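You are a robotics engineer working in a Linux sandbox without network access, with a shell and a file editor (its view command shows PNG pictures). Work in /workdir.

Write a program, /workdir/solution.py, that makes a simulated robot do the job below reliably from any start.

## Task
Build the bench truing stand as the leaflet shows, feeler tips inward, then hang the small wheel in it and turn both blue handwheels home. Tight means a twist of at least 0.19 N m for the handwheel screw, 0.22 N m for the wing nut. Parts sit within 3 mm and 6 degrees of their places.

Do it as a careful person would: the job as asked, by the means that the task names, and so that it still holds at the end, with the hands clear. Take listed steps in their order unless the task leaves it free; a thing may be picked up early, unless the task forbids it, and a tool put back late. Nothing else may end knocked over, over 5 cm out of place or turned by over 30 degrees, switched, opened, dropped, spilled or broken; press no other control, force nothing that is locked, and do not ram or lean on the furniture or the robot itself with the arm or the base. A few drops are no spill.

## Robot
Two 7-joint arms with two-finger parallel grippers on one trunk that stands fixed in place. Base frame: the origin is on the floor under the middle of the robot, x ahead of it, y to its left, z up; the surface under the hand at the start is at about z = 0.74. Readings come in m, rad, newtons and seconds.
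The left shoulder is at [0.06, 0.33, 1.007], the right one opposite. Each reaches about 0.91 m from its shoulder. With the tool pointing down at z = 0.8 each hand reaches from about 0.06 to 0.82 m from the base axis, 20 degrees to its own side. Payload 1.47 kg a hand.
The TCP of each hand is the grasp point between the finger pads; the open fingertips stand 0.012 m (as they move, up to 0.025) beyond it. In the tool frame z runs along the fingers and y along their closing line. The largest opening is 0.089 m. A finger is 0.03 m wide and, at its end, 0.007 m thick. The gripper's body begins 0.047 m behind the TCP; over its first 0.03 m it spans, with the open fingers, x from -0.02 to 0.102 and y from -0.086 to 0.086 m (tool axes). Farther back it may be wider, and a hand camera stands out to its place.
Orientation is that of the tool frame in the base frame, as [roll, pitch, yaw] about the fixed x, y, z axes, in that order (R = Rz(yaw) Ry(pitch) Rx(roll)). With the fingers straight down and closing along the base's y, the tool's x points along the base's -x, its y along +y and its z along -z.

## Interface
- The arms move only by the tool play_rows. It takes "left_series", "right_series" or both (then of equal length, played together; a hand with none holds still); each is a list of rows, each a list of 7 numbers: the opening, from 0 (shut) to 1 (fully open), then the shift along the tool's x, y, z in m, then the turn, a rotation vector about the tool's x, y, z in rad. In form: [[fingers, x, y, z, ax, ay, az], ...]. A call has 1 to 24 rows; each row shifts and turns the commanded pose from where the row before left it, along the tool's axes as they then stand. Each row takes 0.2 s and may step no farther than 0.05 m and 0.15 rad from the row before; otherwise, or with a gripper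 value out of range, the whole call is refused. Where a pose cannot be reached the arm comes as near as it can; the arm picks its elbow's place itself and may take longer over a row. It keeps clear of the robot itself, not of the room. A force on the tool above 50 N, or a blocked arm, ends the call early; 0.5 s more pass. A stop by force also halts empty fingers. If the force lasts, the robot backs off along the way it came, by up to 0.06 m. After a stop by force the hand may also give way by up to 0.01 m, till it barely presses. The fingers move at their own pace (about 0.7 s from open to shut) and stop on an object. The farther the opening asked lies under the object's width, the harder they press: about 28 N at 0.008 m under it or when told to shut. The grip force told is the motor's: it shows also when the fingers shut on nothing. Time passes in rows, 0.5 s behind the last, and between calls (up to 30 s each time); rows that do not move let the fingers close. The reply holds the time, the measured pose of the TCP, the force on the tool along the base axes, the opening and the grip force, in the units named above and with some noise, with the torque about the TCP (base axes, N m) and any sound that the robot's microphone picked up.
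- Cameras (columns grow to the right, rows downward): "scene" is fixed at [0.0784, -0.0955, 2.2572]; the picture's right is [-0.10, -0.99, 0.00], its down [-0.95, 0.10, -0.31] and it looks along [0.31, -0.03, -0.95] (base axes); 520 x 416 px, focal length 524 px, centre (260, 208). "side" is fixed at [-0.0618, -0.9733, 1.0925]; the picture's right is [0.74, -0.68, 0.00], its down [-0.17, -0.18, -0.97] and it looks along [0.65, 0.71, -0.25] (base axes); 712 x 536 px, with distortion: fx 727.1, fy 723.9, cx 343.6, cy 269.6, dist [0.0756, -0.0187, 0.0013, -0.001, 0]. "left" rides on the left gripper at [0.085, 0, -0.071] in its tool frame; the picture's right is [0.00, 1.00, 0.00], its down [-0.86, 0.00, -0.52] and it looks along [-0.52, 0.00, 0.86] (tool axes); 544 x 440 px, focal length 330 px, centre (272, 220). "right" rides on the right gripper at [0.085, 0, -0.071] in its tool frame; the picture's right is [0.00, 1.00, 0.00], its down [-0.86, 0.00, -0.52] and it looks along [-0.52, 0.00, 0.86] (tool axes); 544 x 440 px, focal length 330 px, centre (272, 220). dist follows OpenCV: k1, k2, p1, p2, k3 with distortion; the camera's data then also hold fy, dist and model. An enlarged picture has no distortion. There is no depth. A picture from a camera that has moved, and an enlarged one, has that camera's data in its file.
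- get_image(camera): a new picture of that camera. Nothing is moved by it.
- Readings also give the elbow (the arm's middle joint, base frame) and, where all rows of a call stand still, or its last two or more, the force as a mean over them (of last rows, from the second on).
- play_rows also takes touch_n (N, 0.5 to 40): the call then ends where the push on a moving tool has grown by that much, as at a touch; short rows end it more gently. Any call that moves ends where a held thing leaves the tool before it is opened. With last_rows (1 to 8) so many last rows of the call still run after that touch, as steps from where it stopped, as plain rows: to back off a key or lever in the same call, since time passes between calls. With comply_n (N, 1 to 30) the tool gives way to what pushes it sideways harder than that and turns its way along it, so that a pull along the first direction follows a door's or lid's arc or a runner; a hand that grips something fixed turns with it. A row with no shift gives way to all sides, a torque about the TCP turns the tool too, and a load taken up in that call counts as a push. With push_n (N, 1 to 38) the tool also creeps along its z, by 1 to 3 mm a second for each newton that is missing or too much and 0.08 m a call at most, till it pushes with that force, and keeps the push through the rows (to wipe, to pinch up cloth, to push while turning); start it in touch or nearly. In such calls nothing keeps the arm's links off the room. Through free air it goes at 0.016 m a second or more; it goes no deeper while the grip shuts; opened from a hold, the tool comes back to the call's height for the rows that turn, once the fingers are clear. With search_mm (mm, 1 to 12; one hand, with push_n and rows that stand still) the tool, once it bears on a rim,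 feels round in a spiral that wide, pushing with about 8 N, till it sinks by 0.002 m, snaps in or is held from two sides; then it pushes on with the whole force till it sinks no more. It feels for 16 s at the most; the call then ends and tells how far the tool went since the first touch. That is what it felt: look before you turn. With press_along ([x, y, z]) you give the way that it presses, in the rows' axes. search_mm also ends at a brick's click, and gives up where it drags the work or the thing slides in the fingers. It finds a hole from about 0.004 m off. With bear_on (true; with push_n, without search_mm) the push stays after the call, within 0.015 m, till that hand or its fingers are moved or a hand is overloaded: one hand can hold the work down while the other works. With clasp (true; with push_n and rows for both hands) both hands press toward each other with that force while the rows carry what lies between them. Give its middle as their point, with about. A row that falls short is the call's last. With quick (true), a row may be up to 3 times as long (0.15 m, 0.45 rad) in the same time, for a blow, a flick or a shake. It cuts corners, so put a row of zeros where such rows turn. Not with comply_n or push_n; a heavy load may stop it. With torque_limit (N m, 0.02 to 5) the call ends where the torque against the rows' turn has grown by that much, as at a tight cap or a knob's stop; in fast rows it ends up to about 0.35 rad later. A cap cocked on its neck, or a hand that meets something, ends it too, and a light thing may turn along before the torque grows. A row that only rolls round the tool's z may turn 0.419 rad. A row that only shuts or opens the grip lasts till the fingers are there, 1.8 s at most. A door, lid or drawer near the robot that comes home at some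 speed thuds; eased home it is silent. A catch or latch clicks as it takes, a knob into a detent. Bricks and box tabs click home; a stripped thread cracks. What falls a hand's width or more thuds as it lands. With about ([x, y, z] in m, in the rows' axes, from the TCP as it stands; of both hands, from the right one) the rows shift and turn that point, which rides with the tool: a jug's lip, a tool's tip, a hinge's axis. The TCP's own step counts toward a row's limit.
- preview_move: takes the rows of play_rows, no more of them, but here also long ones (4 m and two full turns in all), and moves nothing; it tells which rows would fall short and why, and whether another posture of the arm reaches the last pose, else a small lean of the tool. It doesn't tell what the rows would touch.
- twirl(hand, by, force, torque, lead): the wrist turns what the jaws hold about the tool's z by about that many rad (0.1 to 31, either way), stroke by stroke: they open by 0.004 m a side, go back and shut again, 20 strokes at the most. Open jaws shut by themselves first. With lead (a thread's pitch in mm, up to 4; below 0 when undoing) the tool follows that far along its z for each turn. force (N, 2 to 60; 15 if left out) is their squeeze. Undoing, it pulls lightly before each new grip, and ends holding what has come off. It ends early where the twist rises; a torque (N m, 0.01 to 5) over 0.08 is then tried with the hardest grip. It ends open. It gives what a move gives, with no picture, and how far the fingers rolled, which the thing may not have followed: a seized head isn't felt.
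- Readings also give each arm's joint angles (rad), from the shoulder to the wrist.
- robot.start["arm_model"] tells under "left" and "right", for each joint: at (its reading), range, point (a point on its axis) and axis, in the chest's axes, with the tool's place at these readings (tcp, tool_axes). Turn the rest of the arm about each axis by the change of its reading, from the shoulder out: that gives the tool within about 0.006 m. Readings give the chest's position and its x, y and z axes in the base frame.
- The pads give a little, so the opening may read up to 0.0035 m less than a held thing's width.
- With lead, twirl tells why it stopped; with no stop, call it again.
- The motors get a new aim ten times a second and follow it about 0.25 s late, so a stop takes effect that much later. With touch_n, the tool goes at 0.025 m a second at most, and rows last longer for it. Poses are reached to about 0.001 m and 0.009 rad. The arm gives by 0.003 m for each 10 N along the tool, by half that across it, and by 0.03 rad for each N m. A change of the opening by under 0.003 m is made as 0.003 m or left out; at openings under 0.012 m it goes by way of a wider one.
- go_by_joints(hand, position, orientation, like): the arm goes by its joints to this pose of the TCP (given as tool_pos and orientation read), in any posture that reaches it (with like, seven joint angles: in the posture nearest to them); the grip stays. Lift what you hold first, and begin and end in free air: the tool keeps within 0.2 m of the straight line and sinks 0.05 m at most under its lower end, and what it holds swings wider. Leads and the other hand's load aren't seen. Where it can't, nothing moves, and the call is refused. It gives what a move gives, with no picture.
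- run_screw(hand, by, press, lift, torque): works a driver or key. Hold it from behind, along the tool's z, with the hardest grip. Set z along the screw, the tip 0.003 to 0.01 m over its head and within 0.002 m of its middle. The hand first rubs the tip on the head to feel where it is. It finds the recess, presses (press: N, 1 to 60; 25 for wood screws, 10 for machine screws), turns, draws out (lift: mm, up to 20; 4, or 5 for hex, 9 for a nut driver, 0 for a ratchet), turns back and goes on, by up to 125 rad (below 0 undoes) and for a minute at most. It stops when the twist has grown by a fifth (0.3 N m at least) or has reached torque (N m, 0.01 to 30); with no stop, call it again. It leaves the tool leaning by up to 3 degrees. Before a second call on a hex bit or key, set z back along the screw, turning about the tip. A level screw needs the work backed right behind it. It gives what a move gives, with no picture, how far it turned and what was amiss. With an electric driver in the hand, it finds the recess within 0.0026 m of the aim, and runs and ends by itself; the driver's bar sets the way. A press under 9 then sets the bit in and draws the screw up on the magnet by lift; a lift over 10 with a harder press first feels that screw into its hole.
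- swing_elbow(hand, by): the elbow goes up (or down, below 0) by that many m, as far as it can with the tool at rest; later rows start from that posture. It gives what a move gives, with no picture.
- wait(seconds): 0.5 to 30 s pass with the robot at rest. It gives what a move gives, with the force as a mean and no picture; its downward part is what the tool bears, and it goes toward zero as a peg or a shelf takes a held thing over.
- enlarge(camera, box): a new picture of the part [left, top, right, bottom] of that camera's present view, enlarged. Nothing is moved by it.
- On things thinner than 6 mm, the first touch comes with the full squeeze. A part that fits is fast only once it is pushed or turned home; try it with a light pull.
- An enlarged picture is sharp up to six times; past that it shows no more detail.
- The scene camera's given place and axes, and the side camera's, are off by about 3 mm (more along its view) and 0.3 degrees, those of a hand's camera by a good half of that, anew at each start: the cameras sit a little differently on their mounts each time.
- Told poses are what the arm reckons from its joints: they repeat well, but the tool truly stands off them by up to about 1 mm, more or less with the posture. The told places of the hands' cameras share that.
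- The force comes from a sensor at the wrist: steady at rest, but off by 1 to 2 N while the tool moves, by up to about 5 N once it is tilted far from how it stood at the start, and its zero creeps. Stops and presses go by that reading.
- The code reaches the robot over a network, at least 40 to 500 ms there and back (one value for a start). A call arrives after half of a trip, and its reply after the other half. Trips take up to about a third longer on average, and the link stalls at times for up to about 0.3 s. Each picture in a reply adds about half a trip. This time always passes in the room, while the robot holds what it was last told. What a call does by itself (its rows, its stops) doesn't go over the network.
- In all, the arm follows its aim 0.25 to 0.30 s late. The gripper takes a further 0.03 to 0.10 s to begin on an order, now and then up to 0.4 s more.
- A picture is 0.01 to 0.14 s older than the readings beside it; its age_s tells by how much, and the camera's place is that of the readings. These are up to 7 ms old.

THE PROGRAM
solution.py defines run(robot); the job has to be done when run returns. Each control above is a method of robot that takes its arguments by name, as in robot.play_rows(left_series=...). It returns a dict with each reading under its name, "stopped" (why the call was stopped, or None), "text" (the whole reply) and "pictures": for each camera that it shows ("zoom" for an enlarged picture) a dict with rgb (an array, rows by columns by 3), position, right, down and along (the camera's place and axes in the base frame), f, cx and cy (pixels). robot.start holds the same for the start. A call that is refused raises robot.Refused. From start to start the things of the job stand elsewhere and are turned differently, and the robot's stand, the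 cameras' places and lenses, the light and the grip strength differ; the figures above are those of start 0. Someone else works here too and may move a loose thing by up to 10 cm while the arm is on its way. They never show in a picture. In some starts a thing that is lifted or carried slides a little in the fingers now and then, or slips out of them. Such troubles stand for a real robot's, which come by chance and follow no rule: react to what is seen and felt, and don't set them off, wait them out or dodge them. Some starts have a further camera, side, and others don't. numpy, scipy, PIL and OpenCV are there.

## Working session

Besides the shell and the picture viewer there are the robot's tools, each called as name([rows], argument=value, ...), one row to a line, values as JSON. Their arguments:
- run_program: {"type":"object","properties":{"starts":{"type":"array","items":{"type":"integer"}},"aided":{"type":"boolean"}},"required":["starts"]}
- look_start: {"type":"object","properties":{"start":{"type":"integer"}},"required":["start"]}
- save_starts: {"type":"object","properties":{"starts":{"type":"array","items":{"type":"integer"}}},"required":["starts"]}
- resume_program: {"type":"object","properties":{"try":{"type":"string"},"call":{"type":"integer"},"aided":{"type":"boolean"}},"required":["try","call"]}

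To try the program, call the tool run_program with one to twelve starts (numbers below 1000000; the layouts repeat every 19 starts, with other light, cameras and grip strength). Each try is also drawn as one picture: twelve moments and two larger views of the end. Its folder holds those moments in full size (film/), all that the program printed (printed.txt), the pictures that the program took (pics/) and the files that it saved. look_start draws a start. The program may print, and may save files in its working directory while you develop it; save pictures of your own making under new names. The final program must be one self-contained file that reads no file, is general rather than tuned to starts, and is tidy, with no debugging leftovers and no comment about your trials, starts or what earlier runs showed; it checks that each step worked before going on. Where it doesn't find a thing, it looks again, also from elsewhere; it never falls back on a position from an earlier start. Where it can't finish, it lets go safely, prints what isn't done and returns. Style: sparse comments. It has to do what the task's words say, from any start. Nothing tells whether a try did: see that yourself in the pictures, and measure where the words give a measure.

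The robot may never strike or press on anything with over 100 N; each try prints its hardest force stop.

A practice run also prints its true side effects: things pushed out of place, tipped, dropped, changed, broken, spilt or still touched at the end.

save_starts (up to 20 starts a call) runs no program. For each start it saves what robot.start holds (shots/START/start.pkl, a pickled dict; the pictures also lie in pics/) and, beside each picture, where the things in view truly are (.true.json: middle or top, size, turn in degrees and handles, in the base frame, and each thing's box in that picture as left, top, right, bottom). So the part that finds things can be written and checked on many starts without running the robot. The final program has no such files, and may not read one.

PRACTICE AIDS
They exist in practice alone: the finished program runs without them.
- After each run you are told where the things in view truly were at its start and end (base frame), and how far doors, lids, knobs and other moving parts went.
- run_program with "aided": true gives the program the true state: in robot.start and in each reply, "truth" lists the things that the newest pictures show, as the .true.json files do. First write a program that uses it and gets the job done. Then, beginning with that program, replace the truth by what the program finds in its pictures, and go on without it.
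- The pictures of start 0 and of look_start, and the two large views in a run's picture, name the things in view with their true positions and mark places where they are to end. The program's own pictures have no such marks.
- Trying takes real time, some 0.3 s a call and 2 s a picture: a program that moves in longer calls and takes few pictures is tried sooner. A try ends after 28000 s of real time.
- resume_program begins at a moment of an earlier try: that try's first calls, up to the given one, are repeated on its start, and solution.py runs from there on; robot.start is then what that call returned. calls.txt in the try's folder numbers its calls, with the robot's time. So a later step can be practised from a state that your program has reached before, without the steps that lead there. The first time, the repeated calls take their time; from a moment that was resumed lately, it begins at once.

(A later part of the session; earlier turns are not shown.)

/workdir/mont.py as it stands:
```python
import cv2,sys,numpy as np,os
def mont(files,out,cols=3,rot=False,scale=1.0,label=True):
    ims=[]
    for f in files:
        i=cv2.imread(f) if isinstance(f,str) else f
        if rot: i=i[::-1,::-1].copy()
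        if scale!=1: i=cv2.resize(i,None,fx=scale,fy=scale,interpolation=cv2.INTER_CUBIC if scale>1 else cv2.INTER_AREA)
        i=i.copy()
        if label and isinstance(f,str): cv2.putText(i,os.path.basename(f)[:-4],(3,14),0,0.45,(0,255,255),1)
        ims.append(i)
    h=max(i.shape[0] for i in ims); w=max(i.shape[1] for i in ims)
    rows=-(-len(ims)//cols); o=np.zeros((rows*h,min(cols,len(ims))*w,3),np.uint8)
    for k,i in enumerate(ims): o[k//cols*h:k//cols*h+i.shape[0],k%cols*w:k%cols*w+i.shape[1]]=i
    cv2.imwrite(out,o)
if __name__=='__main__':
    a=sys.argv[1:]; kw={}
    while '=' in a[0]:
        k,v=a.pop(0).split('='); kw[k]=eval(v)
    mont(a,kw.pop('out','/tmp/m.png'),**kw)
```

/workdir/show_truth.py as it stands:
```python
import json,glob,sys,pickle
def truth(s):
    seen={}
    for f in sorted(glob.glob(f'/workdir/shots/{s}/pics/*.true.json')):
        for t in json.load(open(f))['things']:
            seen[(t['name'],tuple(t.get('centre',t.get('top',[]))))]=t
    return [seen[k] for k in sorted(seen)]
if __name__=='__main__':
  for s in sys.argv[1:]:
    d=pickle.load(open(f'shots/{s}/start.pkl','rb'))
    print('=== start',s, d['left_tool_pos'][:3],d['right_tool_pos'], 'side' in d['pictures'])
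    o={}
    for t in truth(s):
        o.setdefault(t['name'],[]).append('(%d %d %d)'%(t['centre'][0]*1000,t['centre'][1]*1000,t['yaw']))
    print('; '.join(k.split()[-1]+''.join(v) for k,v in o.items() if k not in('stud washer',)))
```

```bash
cd /workdir; cat dev/calib.py; cat solution.py; ls runs/005_start0 runs/005_start0/pics | head -130; python3 -c "
import pickle
d=pickle.load(open('shots/0/start.pkl','rb'))
print(d.keys()); import pprint; pprint.pprint(d['arm_model'],width=200,compact=True); print(d['text'])"
```

```text
"""bundle fit of dims, poses, hand-eye"""
import sys; sys.path.insert(0,'/workdir'); sys.path.insert(0,'/workdir/dev')
import pickle,glob,json
for f in ('a_head','b_shape','d_vision'): exec(open(f'/workdir/src/{f}.py').read())
from rect import load_pic
from mont import mont
def delta(d): return pose(d[:3],turn(d[3:6]).astype(float)[:3,:3])
def overlay(view,items,others=(),k=2,gamma=0.8):
    im=(255*np.clip(view.image/255,0,1)**gamma).astype(np.uint8)[:,:,::-1]
    im=cv2.resize(im,None,fx=k,fy=k,interpolation=cv2.INTER_CUBIC)
    for sh,T in items:
        i,o=visible_edges(sh,T,view,[x for x in list(items)+list(others) if x[1] is not T])
        for (u,v),oo in zip(view.project(apply(T,sh.points[i])),o):
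            cv2.circle(im,(int((u*k-.5)*8),int((v*k-.5)*8)),9,(0,0,255) if oo else (255,255,0),-1,cv2.LINE_AA,3)
    return im
def pts(pieces,sh):
    e=np.vstack([p.edges for p in pieces])[sh.index]
    return e[:,:3]+sh.share[:,None]*(e[:,3:6]-e[:,:3])
def bundle(objs,views,cam,reaches=(3,2,1.5,1,.7,.5,.4),freecam=True,viewsig=(.35,.0008),verbose=True):
    """objs: list of dict(build,par,free(list of names),step,insts=[dict(T,dof(list idx),views)]); views: dict id->(View,hand,group); cam: hand->6vec"""
    groups=sorted({g for _,_,g in views.values()}); gd={g:np.zeros(6) for g in groups}
    names=[]
    for h in cam: names+=[('cam',h,k) for k in range(6)]
    for g in groups: names+=[('g',g,k) for k in range(6)]
    for a,o in enumerate(objs):
        names+=[('par',a,k) for k in o['free']]
        for b,ins in enumerate(o['insts']): names+=[('T',(a,b),k) for k in ins['dof']]
    ix={n:i for i,n in enumerate(names)}
    def setcams():
        for v,h,g in views.values(): v.pose=v.told@delta(cam[h])@delta(gd[g])
    for reach in reaches:
        setcams(); H=np.zeros((len(names),)*2); bb=np.zeros(len(names)); stats=[]
        for a,o in enumerate(objs):
            sh=o['shape']=Shape(o['build'](**o['par']),o['step'])
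            dP={k:(pts(o['build'](**{**o['par'],k:o['par'][k]+.05}),sh)-sh.points)/.05 for k in o['free']}
            for b,ins in enumerate(o['insts']):
                for vid in ins['views']:
                    v,h,g=views[vid]; T=ins['T']
                    if callable(T): T=T(v,o['par'])
                    i,ol=visible_edges(sh,T,v)
                    if len(i)<5: continue
                    P,uv,n,off,st,w=match_edges(sh,T,v,i,ol,reach)
                    sc=v.scale(P.mean(0)); sig=max(reach*sc*.6,.6)
                    W=st*w/(1+(off/sig)**2)**2/max(.5,.12*sc)**2/4
                    Q=(P-v.eye)@v.pose[:3,:3]
                    gq=v.f/Q[:,2:]*np.c_[n,-np.sum(n*Q[:,:2],1)/Q[:,2]]; gw=gq@v.pose[:3,:3].T
                    Jc=np.c_[-gq,-np.cross(Q,gq)]
                    Jt=np.c_[gw,np.cross(P-T[:3,3],gw)]
                    cols=[ix['g',g,k] for k in range(6)]; J=[Jc*(0 if ins.get('rigid') else 1)]
                    if freecam: cols+=[ix['cam',h,k] for k in range(6)]; J.append(Jc)
                    if ins.get('rigid'):
                        # undo the per-view pose error for things riding with the camera
                        pass
                    cols+=[ix['T',(a,b),k] for k in ins['dof']]; J.append(Jt[:,ins['dof']])
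                    for k in o['free']: cols.append(ix['par',a,k]); J.append(np.sum(gw*(dP[k][i]@T[:3,:3].T),1)[:,None])
                    J=np.hstack(J); H[np.ix_(cols,cols)]+=J.T@(J*W[:,None]); bb[cols]+=J.T@(W*off)
                    stats.append((a,b,vid,len(i),round(float(np.sum(st*w*(abs(off)<max(1,.3*sc)))/w.sum()),2),round(float(np.sqrt(np.sum(W*off**2)/W.sum())/sc),2)))
        for n,i in ix.items():
            if n[0]=='cam': s=(2,2,3,.003,.003,.003)[n[2]]; H[i,i]+=1/s**2; bb[i]-=cam[n[1]][n[2]]/s**2*freecam
            elif n[0]=='g': s=viewsig[n[2]//3]; H[i,i]+=1/s**2; bb[i]-=gd[n[1]][n[2]]/s**2
            elif n[0]=='par': H[i,i]+=1/.7**2
            else: H[i,i]+=1/(5 if n[2]<3 else .1)**2
        C=np.linalg.inv(H); x=C@bb; dT={}
        for n,i in ix.items():
            if n[0]=='cam': cam[n[1]][n[2]]+=x[i]
            elif n[0]=='g': gd[n[1]][n[2]]+=x[i]
            elif n[0]=='par': objs[n[1]]['par'][n[2]]+=x[i]
            else: dT.setdefault(n[1],np.zeros(6))[n[2]]=x[i]
        for (a,b),d in dT.items():
            ins=objs[a]['insts'][b]; ins['T']=moved(turned(ins['T'],d[3:],ins['T'][:3,3]),d[:3])
    setcams()
    if verbose:
        np.set_printoptions(precision=2,suppress=True,linewidth=170)
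        for h in cam: print(h,cam[h][:3],np.degrees(cam[h][3:]),'+-',np.array([np.sqrt(C[ix['cam',h,k],ix['cam',h,k]])*(1 if k<3 else 57) for k in range(6)]))
        for a,o in enumerate(objs):
            print(o['build'].__name__,' '.join('%s=%.2f(%.1f)'%(k,o['par'][k],np.sqrt(C[ix['par',a,k],ix['par',a,k]])) for k in o['free']))
            for b,ins in enumerate(o['insts']):
                if not callable(ins['T']): print('   ',ins['T'][:3,3],'yaw %.2f'%np.degrees(yaw_of(ins['T'][:3,0])),'z',ins['T'][:3,2],[s[2:] for s in stats if s[:2]==(a,b)] if verbose>1 else '')
        if verbose>1:
            for g in groups: print(g,gd[g][:3],np.degrees(gd[g][3:]))
    for o in objs: o['shape']=Shape(o['build'](**o['par']),o['step'])
    return gd
def defaults(f):
    import inspect
    return {k:float(p.default) for k,p in inspect.signature(f).parameters.items()}
CAM=pose((85,0,-71),Rotation.from_matrix(np.column_stack([[0,1,0],[-0.8553,0,-0.518],[-0.518,0,0.8553]])).as_matrix())
def tip(gap): return 12+np.sqrt(55**2-(35.465-(88.8-gap)/2)**2)-42.04
def hand_block(gap):
    t=tip(gap); ps=[]
    for s in (1,-1):
        a=gap/2
        ps+=[box(-18,18,*sorted((s*(a-1.5),s*(a+9))),t-55,t+1.5,'black'),box(-11,11,*sorted((s*a,s*(a+16))),t-60,t-4,'black'),box(-18,18,*sorted((s*a,s*(a+45))),-70,t-52,'black')]
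    return Shape(ps,50)
views={}
LOG=pickle.load(open('/workdir/runs/005_start0/log.pkl','rb'))
WH=(1.06,1.02,.9)
for i,(h,rd,c) in enumerate(LOG):
    v=View(c,white=WH); v.gap=1000*rd[h+'_finger_gap']; v.tool=v.told@inv(CAM); v.blocks=[(hand_block(v.gap),v.tool)]; v.rd=rd
    views[i]=(v,h,h[0]+str(np.round(rd[h+'_tool_pos'],3).tolist()))
for f in sorted(glob.glob('/workdir/runs/004_start0/pics/*.png')):
    n=int(f.split('/')[-1][:3])
    if n==0: continue
    v=View(load_pic(f),white=WH); v.gap=88.8; v.tool=v.told@inv(CAM); v.blocks=[(hand_block(88.8),v.tool)]
    views[100+n]=(v,'left' if n>=28 else 'right','b%d'%(0 if n<10 else 1 if n<19 else 2 if n<28 else 3))
import sys,time; sys.path.insert(0,'/workdir')
from motion import *
def run(robot):
    m=M(robot); log=[]
    def shot(h,zs=()):
        c=robot.get_image(camera=h)['pictures'][h]
        rd={k:v for k,v in m.last.items() if k not in('pictures','truth')}
        log.append((h,rd,c))
        for P,k in zs: log.append((h,rd,zoom(robot,h,c,P,k)['pictures']['zoom']))
    def view(h,campos,target,xh,zs=(),g=1):
        p,R=cam_pose(np.array(campos,float),target,xh)
        t=time.time(); r=m.go(h,p,R,g=g); t1=time.time()
        m.last=robot.wait(seconds=0.5)
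        shot(h,zs)
        print(h,np.round(p-r[h+'_tool_pos'],3),r['stopped'], r[h+'_joint angles'],round(t1-t,1),round(time.time()-t1,1))
    r=robot.preview_move(left_series=[[1,0,0,0,0,0,2.0],[1,-0.5,0,0,0,0,0]]); print({k:v for k,v in r.items() if k not in('truth','pictures')})
    r=robot.preview_move(left_series=[[1,0,0,0,0,0,-2.0]]); print({k:v for k,v in r.items() if k not in('truth','pictures')})
    B=[.56,-.12,.765]
    view('left',[.45,-.10,1.15],[.50,-.12,.765],[-1,0,0])
    view('left',[.40,-.05,1.0],B,[-1,0,0],[([.60,0.02,.77],4),([.50,-.125,.77],3)])
    view('left',[.45,.10,1.05],B,[-1,1,0])
    view('left',[.55,.12,1.10],B,[0,1,0])
    view('left',[.52,.0,1.12],[.55,-.08,.765],[0.7,1,0])
    view('left',[.55,.12,1.15],[.66,.16,.8],[0,1,0])
    view('left',[.50,.30,1.10],[.66,.16,.84],[-1,1,0],[([.66,.165,.88],4),([.72,.16,.745],3)])
    view('left',[.48,.25,1.0],[.53,.2,.77],[-1,0.3,0],[([.532,.197,.773],2.5)])
    view('left',[.46,.35,1.08],[.72,.303,.87],[-1,0,0],[([.72,.303,.858],3)])
    view('left',[.58,.33,1.22],[.72,.303,.87],[-1,0,0],[([.72,.303,.858],3)])
    view('left',[.55,.52,1.08],[.72,.303,.87],[-1,1,0],[([.72,.303,.858],3)])
    m.go('left',[.35,.40,1.1],look_R([0,0,-1],[-1,0,0]))
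    for g in (1,.75,.5,.3,.15,0):
        m.last=robot.play_rows(left_series=[[g,0,0,0,0,0,0]]*5); shot('left'); print(g,m.last['left_finger_gap'],m.last['left_grip_force'])
    view('right',[.40,-.55,1.05],[.43,-.55,.75],[-1,0,0],[([.433,-.578,.751],2.2),([.448,-.412,.773],3)])
    view('right',[.30,-.60,.93],[.43,-.57,.75],[-1,0,0],[([.433,-.578,.751],1.7)])
    view('right',[.54,-.45,1.05],[.57,-.45,.75],[-1,0,0],[([.556,-.398,.748],6),([.605,-.467,.76],6),([.541,-.495,.785],3)])
    view('right',[.58,-.39,1.15],[.65,-.384,.75],[-1,0,0],[([.61,-.376,.88],4),([.66,-.384,.745],3)])
    view('right',[.45,-.20,1.10],B,[-1,0,0])
    view('right',[.45,-.33,1.10],B,[-1,-1,0])
    view('right',[.56,-.33,1.12],B,[0,-1,0],[([.62,-.26,.77],4)])
    view('right',[.56,-.25,1.15],[.55,-.15,.765],[0.7,-1,0])
    view('right',[.50,-.72,1.02],[.45,-.55,.75],[0,-1,0],[([.433,-.578,.751],2.2),([.448,-.412,.773],3)])
    view('right',[.74,-.55,1.12],[.62,-.38,.84],[1,-1,0],[([.61,-.376,.88],4),([.66,-.384,.745],3)])
    pickle.dump(log,open('log.pkl','wb'))
runs/005_start0:
calls.txt
film
film.png
log.pkl
pics
printed.txt
solution.py

runs/005_start0/pics:
000_left.json
000_left.png
000_right.json
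000_right.png
000_scene.json
000_scene.png
000_side.json
000_side.png
005_left.json
005_left.png
009_left.json
009_left.png
010_zoom.json
010_zoom.png
011_zoom.json
011_zoom.png
015_left.json
015_left.png
018_left.json
018_left.png
022_left.json
022_left.png
025_left.json
025_left.png
029_left.json
029_left.png
030_zoom.json
030_zoom.png
031_zoom.json
031_zoom.png
034_left.json
034_left.png
035_zoom.json
035_zoom.png
039_left.json
039_left.png
040_zoom.json
040_zoom.png
044_left.json
044_left.png
045_zoom.json
045_zoom.png
048_left.json
048_left.png
049_zoom.json
049_zoom.png
053_left.json
053_left.png
055_left.json
055_left.png
058_left.json
058_left.png
060_left.json
060_left.png
062_left.json
062_left.png
065_left.json
065_left.png
068_right.json
068_right.png
069_zoom.json
069_zoom.png
070_zoom.json
070_zoom.png
074_right.json
074_right.png
075_zoom.json
075_zoom.png
078_right.json
078_right.png
080_zoom.json
080_zoom.png
081_zoom.json
081_zoom.png
082_zoom.json
082_zoom.png
085_right.json
085_right.png
086_zoom.json
086_zoom.png
087_zoom.json
087_zoom.png
091_right.json
091_right.png
094_right.json
094_right.png
098_right.json
098_right.png
099_zoom.json
099_zoom.png
102_right.json
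102_right.png
106_right.json
106_right.png
107_zoom.json
107_zoom.png
108_zoom.json
108_zoom.png
112_right.json
112_right.png
113_zoom.json
113_zoom.png
114_zoom.json
114_zoom.png
dict_keys(['stopped', 'text', 't', 'left_tool_pos', 'left_orientation', 'left_wrist_force', 'left_moment', 'left_finger_gap', 'left_grip_force', 'left_joint angles', 'left_elbow', 'right_tool_pos', 'right_orientation', 'right_wrist_force', 'right_moment', 'right_finger_gap', 'right_grip_force', 'right_joint angles', 'right_elbow', 'chest position', 'chest axes', 'pictures', 'arm_model'])
{'left': {'at': [0.55676, 0.196, 0.17872, 1.45264, -0.03456, 1.49575, -2.40698],
          'axis': [[0.0, 0.0, -1.0], [0.5284, 0.849, 0.0], [-0.1653, 0.1029, -0.9809], [0.668, 0.7434, -0.0346], [-0.74, 0.6684, 0.0748], [0.6703, 0.7421, -0.0002], [0.0, 0.0003, 1.0]],
          'point': [[0.06, 0.33, 0.0], [0.06, 0.33, 0.0], [0.1084, 0.2998, 0.2874], [0.1465, 0.2652, 0.2773], [0.4061, 0.0343, 0.329], [0.4061, 0.0343, 0.329], [0.4625, -0.0167, 0.232]],
          'range': [[-3.05433, 3.05433], [-2.02458, 2.05949], [-3.05433, 3.05433], [-0.05236, 3.15905], [-3.05433, 3.05433], [-1.65806, 3.10669], [-3.05433, 3.05433]],
          'slides': [False, False, False, False, False, False, False],
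          'tcp': [0.4625, -0.0167, 0.0822],
          'tool_axes': [[-1.0, 0.0001, 0.0], [0.0001, 1.0, -0.0003], [0.0, -0.0003, -1.0]]},
 'right': {'at': [-1.19538, -0.41382, 0.62954, 2.17677, 0.24836, 1.309, 2.47208],
           'axis': [[0.0, 0.0, 1.0], [0.9303, 0.3667, 0.0], [-0.1474, 0.374, 0.9156], [0.5544, 0.7979, -0.2367], [0.7572, -0.6016, -0.2544], [0.6223, 0.7828, 0.0011], [0.0042, -0.0019, -1.0]],
           'point': [[0.06, -0.33, 0.0], [0.06, -0.33, 0.0], [0.0168, -0.2204, 0.2683], [0.0598, -0.2452, 0.2853], [0.3459, -0.4483, 0.2709], [0.3459, -0.4483, 0.2709], [0.4058, -0.4958, 0.1742]],
           'range': [[-3.05433, 3.05433], [-2.02458, 2.05949], [-3.05433, 3.05433], [-0.05236, 3.15905], [-3.05433, 3.05433], [-1.65806, 3.10669], [-3.05433, 3.05433]],
           'slides': [False, False, False, False, False, False, False],
           'tcp': [0.4065, -0.4961, 0.0244],
           'tool_axes': [[-1.0, 0.0022, -0.0043], [0.0022, 1.0, -0.0019], [0.0042, -0.0019, -1.0]]}}
t: 0.0
left_tool_pos: [0.4626, -0.0167, 1.0891]
left_orientation: [3.141, 0.0, 3.141]
left_wrist_force: [0.0, 0.0, 0.0]
left_moment: [0.0, 0.0, 0.0]
left_finger_gap: 0.0888
left_grip_force: 0.1
left_joint angles: [0.557, 0.195, 0.178, 1.452, -0.035, 1.496, -2.407]
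left_elbow: [0.147, 0.265, 1.2839]
right_tool_pos: [0.4065, -0.4963, 1.0313]
right_orientation: [-3.14, 0.003, 3.14]
right_wrist_force: [0.0, 0.0, 0.0]
right_moment: [0.0, 0.0, 0.0]
right_finger_gap: 0.0888
right_grip_force: 0.1
right_joint angles: [-1.196, -0.414, 0.63, 2.176, 0.248, 1.309, 2.471]
right_elbow: [0.06, -0.2451, 1.292]
chest position: [0.0, -0.0, 1.0071]
chest axes: [[1.0, 0.0, 0.0], [0.0, 1.0, 0.0], [0.0, 0.0, 1.0]]
```

View /workdir/start0/pics/000_side.png

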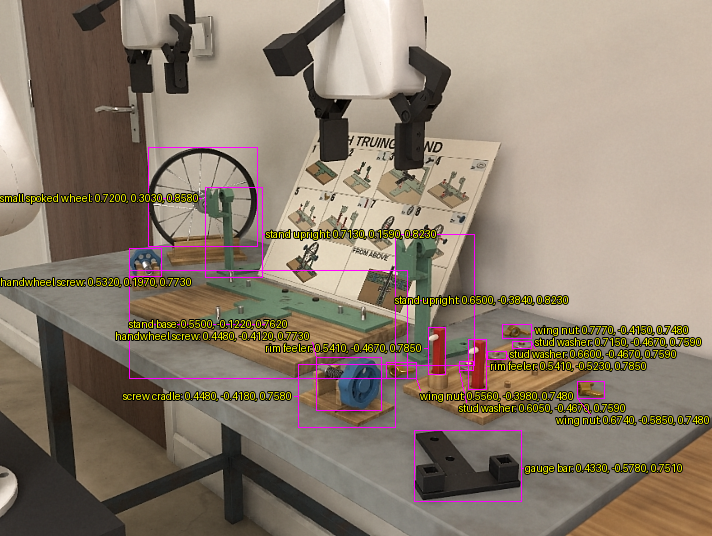

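View /workdir/start0/pics/000_scene.png

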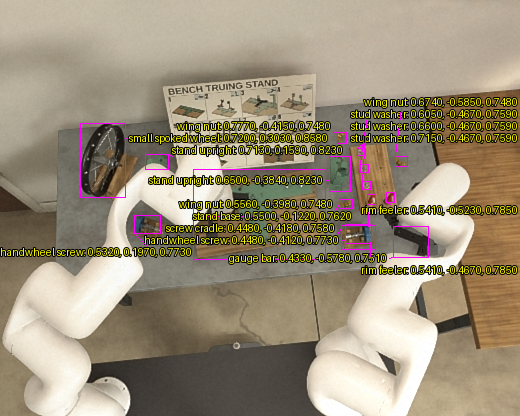

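```bash
cd /workdir; ls runs/002_start0/pics runs/003_start0/pics | grep png | tr '\n' ' '; cat dev/rect.py; cat shots/0/pics/000_side.true.json | head -c 1500; python3 show_truth.py 0 1 2 3 4 5 6 7 8 9 10 11 12 13 14 15 16 17 18
```

```text
000_left.png 000_right.png 000_scene.png 000_side.png 002_left.png 003_zoom.png 004_zoom.png 005_zoom.png 006_zoom.png 007_zoom.png 000_left.png 000_right.png 000_scene.png 000_side.png 002_left.png 003_zoom.png 004_zoom.png 005_zoom.png 006_zoom.png 007_zoom.png 008_zoom.png 009_zoom.png 010_zoom.png 013_left.png 014_zoom.png 015_zoom.png 016_zoom.png 017_zoom.png import sys; sys.path.insert(0,'/workdir')
import numpy as np, cv2, pickle, json, glob
from mont import mont
def load_pic(f):
    c=json.load(open(f[:-4]+'.json')); c={k:(np.array(v) if isinstance(v,list) else v) for k,v in c.items()}
    c['rgb']=cv2.imread(f)[:,:,::-1].copy(); return c
def proj(c,P):
    d=np.array(P,float)-c['position']; z=d@c['along']
    return np.stack([c['cx']+c['f']*(d@c['right'])/z, c['cy']+c['f']*(d@c['down'])/z],-1)
def rect(c,o,u,v,ur,vr,s=4,step=10,gamma=1.0):
    """plane through o with axes u,v; ranges in mm; s px per mm"""
    U,V=np.meshgrid(np.arange(ur[0]*s,ur[1]*s)/s,np.arange(vr[1]*s,vr[0]*s,-1)/s)
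    P=np.array(o)+1e-3*(U[...,None]*np.array(u)+V[...,None]*np.array(v))
    q=proj(c,P).astype(np.float32)-0.5
    im=cv2.remap(c['rgb'][:,:,::-1],q[...,0],q[...,1],cv2.INTER_CUBIC)
    im=(255*(im/255.)**gamma).astype(np.uint8)
    g=im.copy()
    for a in range(-(-ur[0]//step)*step,ur[1],step):
        x=int((a-ur[0])*s); cv2.line(g,(x,0),(x,g.shape[0]),(255,255,255),1)
    for a in range(-(-vr[0]//step)*step,vr[1],step):
        y=int((vr[1]-a)*s); cv2.line(g,(0,y),(g.shape[1],y),(255,255,255),1)
    im=cv2.addWeighted(im,.75,g,.25,0)
    k=step*(1 if step*s>=35 else 2)
    for a in range(-(-ur[0]//k)*k,ur[1],k): cv2.putText(im,str(a),(int((a-ur[0])*s)-8,12),0,.4,(0,255,255),1)
    for a in range(-(-vr[0]//k)*k,vr[1],k): cv2.putText(im,str(a),(0,int((vr[1]-a)*s)+4),0,.4,(0,255,255),1)
    return im
def ax(d): d=np.radians(d); return np.array([np.cos(d),np.sin(d),0])
Z=np.array([0,0,1.])
L=[c for h,rd,c in pickle.load(open('/workdir/runs/005_start0/log.pkl','rb'))]
{"time_s": 0.0, "things": [{"name": "stand base", "centre": [0.55, -0.122, 0.762], "size": [0.38, 0.22, 0.045], "yaw": -86.0, "tilt": 0, "foot_top_z": [0.74, 0.785], "box": [129, 270, 407, 378]}, {"name": "stand upright", "centre": [0.65, -0.384, 0.823], "size": [0.166, 0.04, 0.125], "yaw": -11.0, "tilt": 90, "foot_top_z": [0.74, 0.906], "box": [395, 234, 474, 365]}, {"name": "stand upright", "centre": [0.713, 0.159, 0.823], "size": [0.166, 0.04, 0.125], "yaw": -5.0, "tilt": 90, "foot_top_z": [0.74, 0.906], "box": [205, 187, 262, 277]}, {"name": "stud washer", "centre": [0.715, -0.467, 0.759], "size": [0.024, 0.024, 0.002], "yaw": -90.0, "tilt": 0, "foot_top_z": [0.758, 0.76], "box": [512, 341, 531, 348]}, {"name": "stud washer", "centre": [0.66, -0.467, 0.759], "size": [0.024, 0.024, 0.002], "yaw": -90.0,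 "tilt": 0, "foot_top_z": [0.758, 0.76], "box": [487, 351, 506, 359]}, {"name": "stud washer", "centre": [0.605, -0.467, 0.759], "size": [0.024, 0.024, 0.002], "yaw": -90.0, "tilt": 0, "foot_top_z": [0.758, 0.76], "box": [459, 361, 473, 370]}, {"name": "gauge bar", "centre": [0.433, -0.578, 0.751], "size": [0.092, 0.108, 0.022], "yaw": 152.0, "tilt": 0, "foot_top_z": [0.74, 0.762], "box": [414, 430, 521, 501]}, {"name": "rim feeler", "centre": [0.541, -0.523, 0.785], "size": [0.024, 0.01, 0.07], "yaw": 0.0, "tilt": 0, "foot_top_z": [0.75, 0.82], "box": [468, 339, 486, 389]}, {"name": "rim feeler", "centre": [0.541, -0.467, 0.785], "size": [0.024, 0.01, 0.07], "yaw": 0.0, "ti=== start 0 [0.4626, -0.0167, 1.0891] [0.4065, -0.4963, 1.0313] True
bar(433 -578 152); screw(448 -412 -169)(532 197 -15); feeler(541 -523 0)(541 -467 0); cradle(448 -418 -87); wheel(720 303 157); base(550 -122 -86); upright(650 -384 -11)(713 159 -5); nut(556 -398 99)(674 -585 49)(777 -415 -34)
=== start 1 [0.3768, 0.1065, 1.0861] [0.3803, -0.2634, 1.1231] True
bar(286 -393 171); screw(294 349 -18)(305 -211 -161); leaflet(597 90 -90); feeler(396 -371 -3)(399 -315 -3); wheel(516 465 175); base(369 45 -91); upright(430 -244 3)(482 346 -3); nut(603 -419 50)(640 -356 138)(651 -202 145)
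=== start 2 [0.4324, 0.1641, 1.0518] [0.3289, -0.6266, 1.0868] True
bar(469 -439 32); screw(392 353 21)(403 -234 178); feeler(491 -323 0)(491 -267 0); cradle(392 360 104); wheel(628 497 -176); base(497 88 -91); upright(547 350 17)(591 -186 10); nut(336 -246 86)(690 -163 73)(725 -324 124)
=== start 3 [0.4624, 0.005, 1.0936] [0.3511, -0.3009, 1.1252] True
bar(330 -430 -39); screw(321 276 -17)(356 -282 -172); leaflet(680 23 -93); feeler(457 -423 -2)(459 -367 -2); wheel(522 430 -164); base(426 -20 -93); upright(466 -268 -2)(488 278 -28); nut(439 -516 77)(569 -450 11)(700 -390 -80)
=== start 4 [0.4231, 0.1869, 1.0662] [0.3358, -0.2018, 1.1169] True
bar(334 -401 36); screw(309 -152 -179)(350 369 3); leaflet(656 110 -87); feeler(441 -323 0)(441 -267 0); wheel(464 528 175); base(421 112 -90); upright(524 386 24)(611 -175 0); nut(427 -224 131)(646 -378 -168)(670 -242 -71)
=== start 5 [0.4485, 0.1129, 1.0266] [0.444, -0.2626, 1.0291] True
bar(337 -418 73); screw(331 -269 167)(361 269 5); feeler(441 -423 0)(441 -367 0); cradle(328 -275 -110); wheel(537 407 -157); base(419 1 -85); upright(546 -300 2)(658 243 1); nut(425 -270 79)(432 -493 69)(687 -314 -165)
=== start 6 [0.3582, 0.1583, 1.0883] [0.4129, -0.2073, 1.0908] True
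bar(383 -338 -56); screw(356 -183 -176)(487 428 -9); feeler(493 -273 3)(495 -329 3); cradle(355 -190 -93); wheel(682 489 177); base(486 90 80); upright(597 -175 9)(646 340 2); nut(486 -219 -134)(569 -396 -138)(707 -162 -127)
=== start 7 [0.4631, -0.0047, 1.1114] [0.4446, -0.4615, 1.0223] True
bar(325 -517 -9); screw(342 -379 -151)(352 210 -1); feeler(431 -474 -10)(441 -418 -10); wheel(563 372 -162); base(442 -53 -90); upright(540 243 3)(549 -324 -4); nut(449 -291 -69)(685 -504 -20)(711 -450 11); board(523 -462 -100)
=== start 8 [0.4592, 0.0574, 0.9977] [0.4026, -0.3509, 1.04] True
bar(316 -371 1); screw(276 -221 168)(288 320 28); leaflet(643 49 -91); feeler(465 -399 27)(490 -449 27); wheel(478 469 147); base(409 41 -90); upright(521 317 -6)(550 -232 11); nut(353 -468 6)(457 -345 80)(687 -362 -78)
=== start 9 [0.4204, 0.1943, 1.048] [0.4059, -0.2218, 1.0714] True
bar(388 -345 -108); screw(369 -199 -163)(395 375 3); feeler(491 -323 0)(491 -267 0); cradle(370 -206 -81); wheel(620 472 170); base(523 107 -89); upright(544 -141 7)(613 351 4); nut(505 -381 8)(587 -213 -178)(731 -201 -88)
=== start 10 [0.3866, 0.0624, 1.0758] [0.3977, -0.2372, 1.0815] True
bar(433 -442 112); screw(426 -310 -171)(427 243 18); feeler(541 -423 0)(541 -367 0); cradle(426 -316 -88); wheel(610 416 -168); base(567 -22 -87); upright(580 277 5)(687 -286 7); nut(534 -321 -152)(783 -365 -164)(815 -289 -74)
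=== start 11 [0.444, 0.1313, 1.0186] [0.4753, -0.2708, 1.0212] True
bar(318 -402 -1); screw(307 -238 -169)(327 291 14); feeler(412 -343 4)(416 -399 4); wheel(555 456 -148); base(449 17 -92); upright(500 270 21)(549 -217 -4); nut(443 -225 179)(528 -471 -157)(651 -252 -116); board(503 -365 -86)
=== start 12 [0.4506, 0.104, 1.0509] [0.3785, -0.2658, 1.0695] True
bar(434 -448 -13); screw(435 -271 151)(445 282 -16); feeler(541 -373 0)(541 -317 0); cradle(431 -276 -126); wheel(628 468 -152); base(559 17 -90); upright(603 256 -10)(664 -213 2); nut(600 -273 -149)(692 -440 43)(812 -340 -85)
=== start 13 [0.3849, 0.0718, 1.0762] [0.4634, -0.4536, 1.0269] True
bar(346 -424 10); screw(326 -286 178)(342 263 32); feeler(484 -385 8)(492 -440 8); wheel(615 358 -169); base(418 -9 -79); upright(483 -256 0)(569 237 1); nut(455 -508 -5)(570 -511 98)(649 -278 77); board(576 -400 -82)
=== start 14 [0.4615, 0.0316, 0.9976] [0.4361, -0.4209, 1.0605] True
bar(301 -462 3); screw(275 -307 167)(321 298 23); leaflet(617 8 -90); feeler(391 -423 0)(391 -367 0); wheel(490 395 173); base(381 15 -89); upright(499 273 -15)(515 -260 4); nut(436 -502 143)(463 -308 8)(609 -263 87)
=== start 15 [0.3707, 0.1242, 1.1136] [0.3824, -0.2595, 1.1115] True
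bar(438 -430 -101); screw(408 303 10)(448 -259 -170); feeler(541 -396 0)(541 -340 0); cradle(447 -266 -88); wheel(603 474 161); base(554 54 -91); upright(607 327 7)(749 -215 -7); nut(384 -285 74)(530 -194 -168)(792 -316 -4)
=== start 16 [0.3847, 0.072, 1.0845] [0.3746, -0.2724, 1.0846] True
bar(341 -411 14); screw(355 -264 -162)(391 373 -7); feeler(459 -347 18)(477 -400 18); cradle(356 -271 -80); wheel(641 439 162); base(425 56 -85); upright(479 -213 -3)(537 295 4); nut(589 -342 28)(642 -235 -68)(713 -367 -174)
=== start 17 [0.4305, 0.1696, 1.023] [0.4027, -0.2284, 1.0889] True
bar(350 -370 -88); screw(352 -210 -155)(352 369 -8); leaflet(694 75 -89); feeler(448 -279 1)(449 -335 1); wheel(556 506 -148); base(462 100 -89); upright(577 353 -4)(618 -183 -7); nut(444 -420 -174)(615 -420 -15)(685 -311 -121)
=== start 18 [0.3784, 0.1008, 1.0817] [0.3447, -0.1854, 1.1221] True
bar(334 -406 12); screw(362 379 39)(363 -234 -162); feeler(453 -317 -1)(454 -261 -1); cradle(364 -240 -79); wheel(470 524 177); base(420 73 -90); upright(490 338 -11)(522 -182 -14); nut(428 -387 -161)(597 -412 67)(654 -408 -21)
```

```bash
cd /workdir; python3 mont.py rot=0 cols=3 scale=0.8 runs/003_start0/pics/00[2-9]_*.png runs/003_start0/pics/010_zoom.png
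```

```text
(no output)
```

View /tmp/m.png

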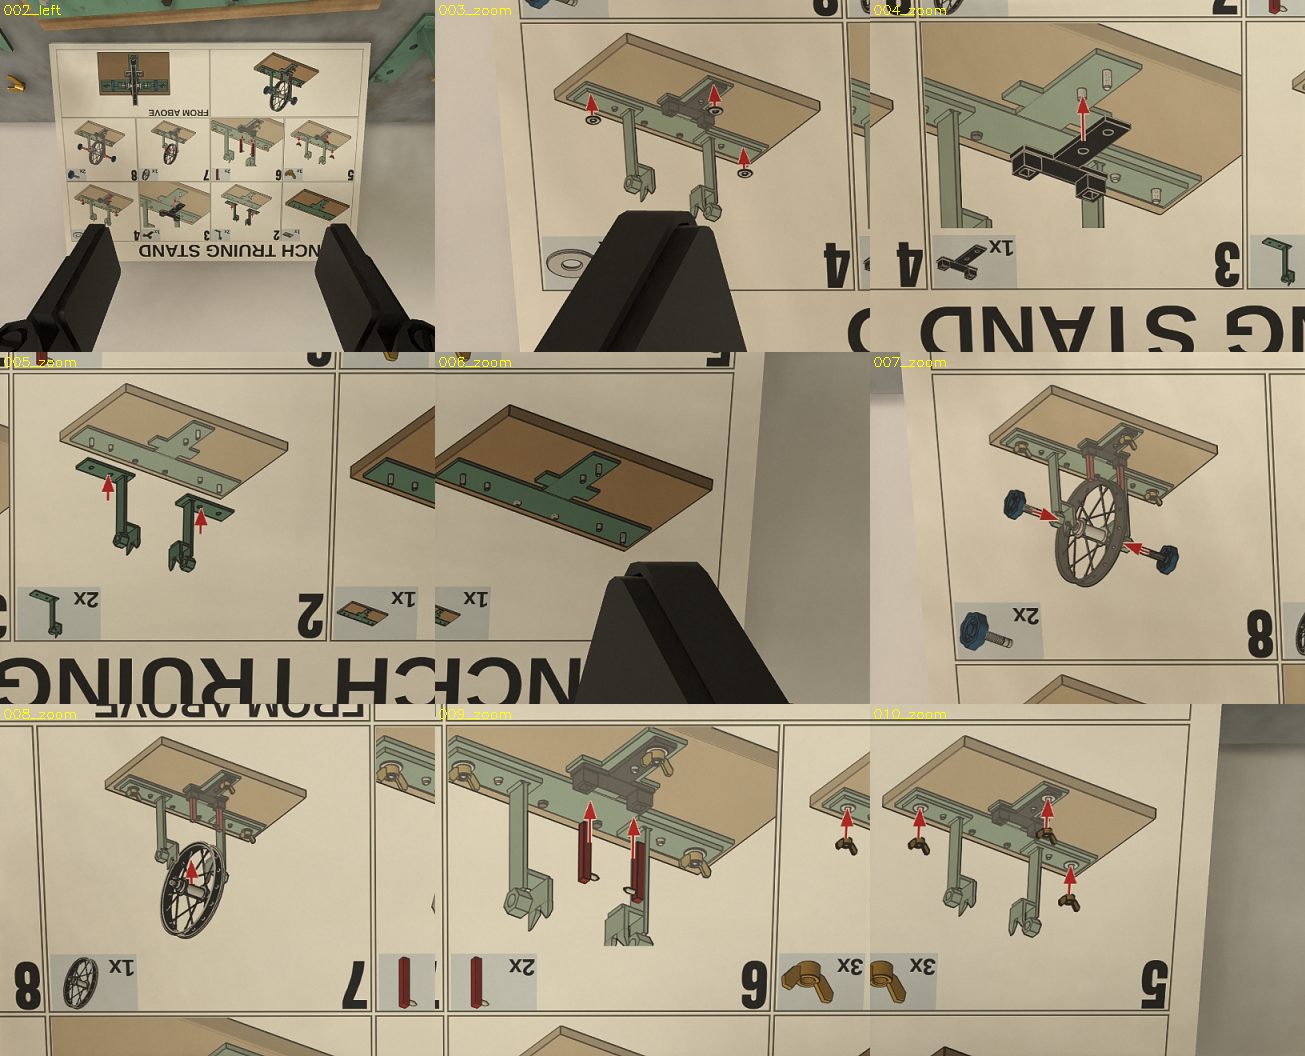

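```bash
cd /workdir; cut -c1-260 runs/005_start0/printed.txt; python3 - <<'E'
import pickle,numpy as np
for s in range(0,19,2):
    d=pickle.load(open(f'shots/{s}/start.pkl','rb'))
    print(s,d['left_joint angles'],d['right_joint angles'],d['chest position'],d['arm_model']['left']['point'][0], d['arm_model']['left']['axis'][0])
L=pickle.load(open('runs/005_start0/log.pkl','rb'))
print(L[5][1]['text'])
E
```

```text
{'stopped': None, 'text': 'left hand would fall short: row 1, 2 (row 1: joint 7 at its end (1 is at the shoulder); short by 0.0 m and 0.646 rad; no clear posture reaches the last pose from here)', 'left hand would fall short': 'row 1, 2 (row 1: joint 7 at its 
{'stopped': None, 'text': 'every row is in reach', 'every row is in reach': ''}
left [ 0.009 -0.022 -0.01 ] None [0.604, 0.88, 0.218, 0.461, 0.08, 2.014, -2.36] 1.3 1.5
left [-0.  0.  0.] None [0.466, 0.276, 0.248, 1.869, 0.183, 0.799, -2.553] 1.7 2.7
left [-0.  0.  0.] None [-0.648, 0.642, 1.438, 1.766, -0.387, 1.182, -3.058] 2.5 1.6
left [0.022 0.004 0.021] None [-0.279, 1.548, 2.21, 1.499, -1.482, 2.072, -3.06] 1.8 1.6
left [-0.022 -0.077  0.008] None [-0.206, 1.628, 2.321, 1.497, -1.595, 2.178, -3.056] 1.0 1.6
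left [0.053 0.07  0.032] None [-0.208, 1.628, 2.32, 1.497, -1.595, 2.176, -3.056] 0.9 1.6
left [-0.001 -0.001 -0.001] None [-0.625, 1.665, 2.416, 1.726, -1.66, 2.299, -2.946] 2.4 2.8
left [ 0.    -0.    -0.001] None [-0.63, 1.773, 2.166, 1.602, -1.438, 2.302, -2.396] 1.6 2.3
left [ 0.001 -0.     0.001] None [-1.094, 1.761, 2.356, 1.99, -1.546, 1.981, -2.29] 2.0 2.3
left [ 0.013 -0.001  0.011] None [-0.326, 1.059, 2.046, 0.494, -1.571, 2.306, -2.81] 1.8 2.4
left [-0.008  0.045 -0.03 ] None [-0.826, 1.499, 2.384, 1.269, -1.541, 2.183, -3.06] 1.7 2.2
1 0.0888 0.0
0.75 0.0667 0.0
0.5 0.044 0.0
0.3 0.0267 0.1
0.15 0.0127 0.1
0 0.0 22.4
right [-0. -0. -0.] None [-1.112, 0.358, 0.808, 1.731, -0.375, 1.606, 2.93] 1.7 3.4
right [-0.    -0.    -0.001] None [-1.477, 0.028, 0.74, 2.32, 0.199, 0.871, 2.279] 1.6 2.8
right [ 0.001  0.001 -0.001] None [-0.386, 0.691, 0.33, 1.117, -0.248, 1.806, 3.06] 2.2 3.6
right [0.013 0.015 0.026] None [-0.152, 0.963, 0.188, 0.384, -0.185, 2.183, 3.049] 1.9 3.6
right [ 0.    -0.    -0.001] None [1.148, 0.314, -1.119, 1.689, 0.511, 1.569, 3.063] 2.6 2.1
right [-0.    -0.     0.001] None [1.189, -0.051, -1.101, 1.869, 0.148, 1.398, 2.414] 2.0 1.8
right [ 0.001 -0.    -0.   ] None [1.161, 0.185, -1.086, 1.691, 0.157, 1.368, 1.62] 2.1 2.6
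right [-0.  0.  0.] None [1.36, -0.175, -0.892, 1.967, -0.485, 1.148, 1.614] 1.8 1.9
right [-0.002 -0.     0.001] None [1.709, -0.583, -2.028, 1.614, -0.569, 1.466, 1.344] 3.2 3.3
right [-0.     0.001 -0.001] None [2.44, -0.92, -1.986, 0.728, -0.693, 1.78, 0.787] 2.6 4.8
0 [0.557, 0.195, 0.178, 1.452, -0.035, 1.496, -2.407] [-1.196, -0.414, 0.63, 2.176, 0.248, 1.309, 2.471] [0.0, -0.0, 1.0071] [0.06, 0.33, 0.0] [0.0, 0.0, -1.0]
2 [0.696, -0.25, -0.244, 2.051, -0.061, 1.335, -2.667] [-0.983, -0.265, 0.126, 1.97, 0.033, 1.435, 2.276] [0.0002, 0.0001, 1.007] [0.06, 0.33, 0.0] [0.0, 0.0, -1.0]
4 [0.675, -0.312, -0.255, 2.063, -0.077, 1.382, -2.693] [1.107, -0.658, -0.435, 2.121, -0.258, 1.628, -2.402] [-0.0002, 0.0, 1.0071] [0.06, 0.33, 0.0] [0.0, 0.0, -1.0]
6 [1.073, -0.504, -0.412, 2.121, -0.195, 1.491, -2.417] [1.391, -0.559, -0.777, 2.019, -0.384, 1.543, -2.436] [0.0001, -0.0, 1.0069] [0.06, 0.33, 0.0] [0.0, 0.0, -1.0]
8 [0.415, 0.028, 0.185, 1.92, -0.005, 1.194, -2.538] [-1.077, -0.7, 0.75, 2.248, 0.457, 1.459, 2.628] [0.0001, -0.0001, 1.0071] [0.06, 0.33, 0.0] [0.0, 0.0, -1.0]
10 [0.579, -0.194, 0.096, 1.936, 0.019, 1.398, -2.471] [1.337, -0.675, -0.747, 2.108, -0.438, 1.564, -2.426] [0.0001, -0.0001, 1.007] [0.06, 0.33, 0.0] [0.0, 0.0, -1.0]
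12 [0.48, -0.094, 0.042, 1.906, 0.003, 1.332, -2.62] [1.272, -0.791, -0.712, 2.203, -0.483, 1.59, -2.428] [0.0001, 0.0001, 1.0069] [0.06, 0.33, 0.0] [0.0, 0.0, -1.0]
14 [0.431, 0.087, 0.218, 1.852, -0.021, 1.204, -2.487] [-1.204, -0.475, 0.771, 2.079, 0.328, 1.422, 2.597] [0.0001, 0.0001, 1.0071] [0.06, 0.33, 0.0] [0.0, 0.0, -1.0]
16 [0.696, -0.215, -0.023, 1.932, -0.005, 1.426, -2.466] [1.271, -0.803, -0.695, 2.166, -0.48, 1.639, -2.431] [-0.0, -0.0, 1.0071] [0.06, 0.33, 0.0] [0.0, 0.0, -1.0]
18 [0.887, -0.3, -0.222, 2.011, -0.066, 1.424, -2.456] [1.098, -0.586, -0.421, 2.068, -0.232, 1.616, -2.414] [0.0, -0.0001, 1.007] [0.06, 0.33, 0.0] [0.0, 0.0, -1.0]
t: 14.0
left_tool_pos: [0.5296, 0.0262, 1.0153]
left_orientation: [-3.041, 0.129, 1.946]
left_wrist_force: [-0.6, -0.1, -0.3]
left_mean force: [-0.61, -0.04, -0.25]
left_moment: [0.01, -0.08, 0.0]
left_finger_gap: 0.0888
left_grip_force: 0.2
left_joint angles: [-0.279, 1.545, 2.208, 1.499, -1.478, 2.073, -3.061]
left_elbow: [0.352, 0.3698, 1.0461]
right_tool_pos: [0.4064, -0.4963, 1.0313]
right_orientation: [-3.14, 0.003, 3.14]
right_wrist_force: [-0.3, -0.4, 0.1]
right_mean force: [-0.35, -0.42, 0.05]
right_moment: [0.06, -0.04, 0.0]
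right_finger_gap: 0.0888
right_grip_force: 0.2
right_joint angles: [-1.196, -0.414, 0.628, 2.176, 0.248, 1.309, 2.471]
right_elbow: [0.06, -0.2451, 1.292]
chest position: [0.0, -0.0, 1.0071]
chest axes: [[1.0, 0.0, 0.0], [0.0, 1.0, 0.0], [0.0, 0.0, 1.0]]
```

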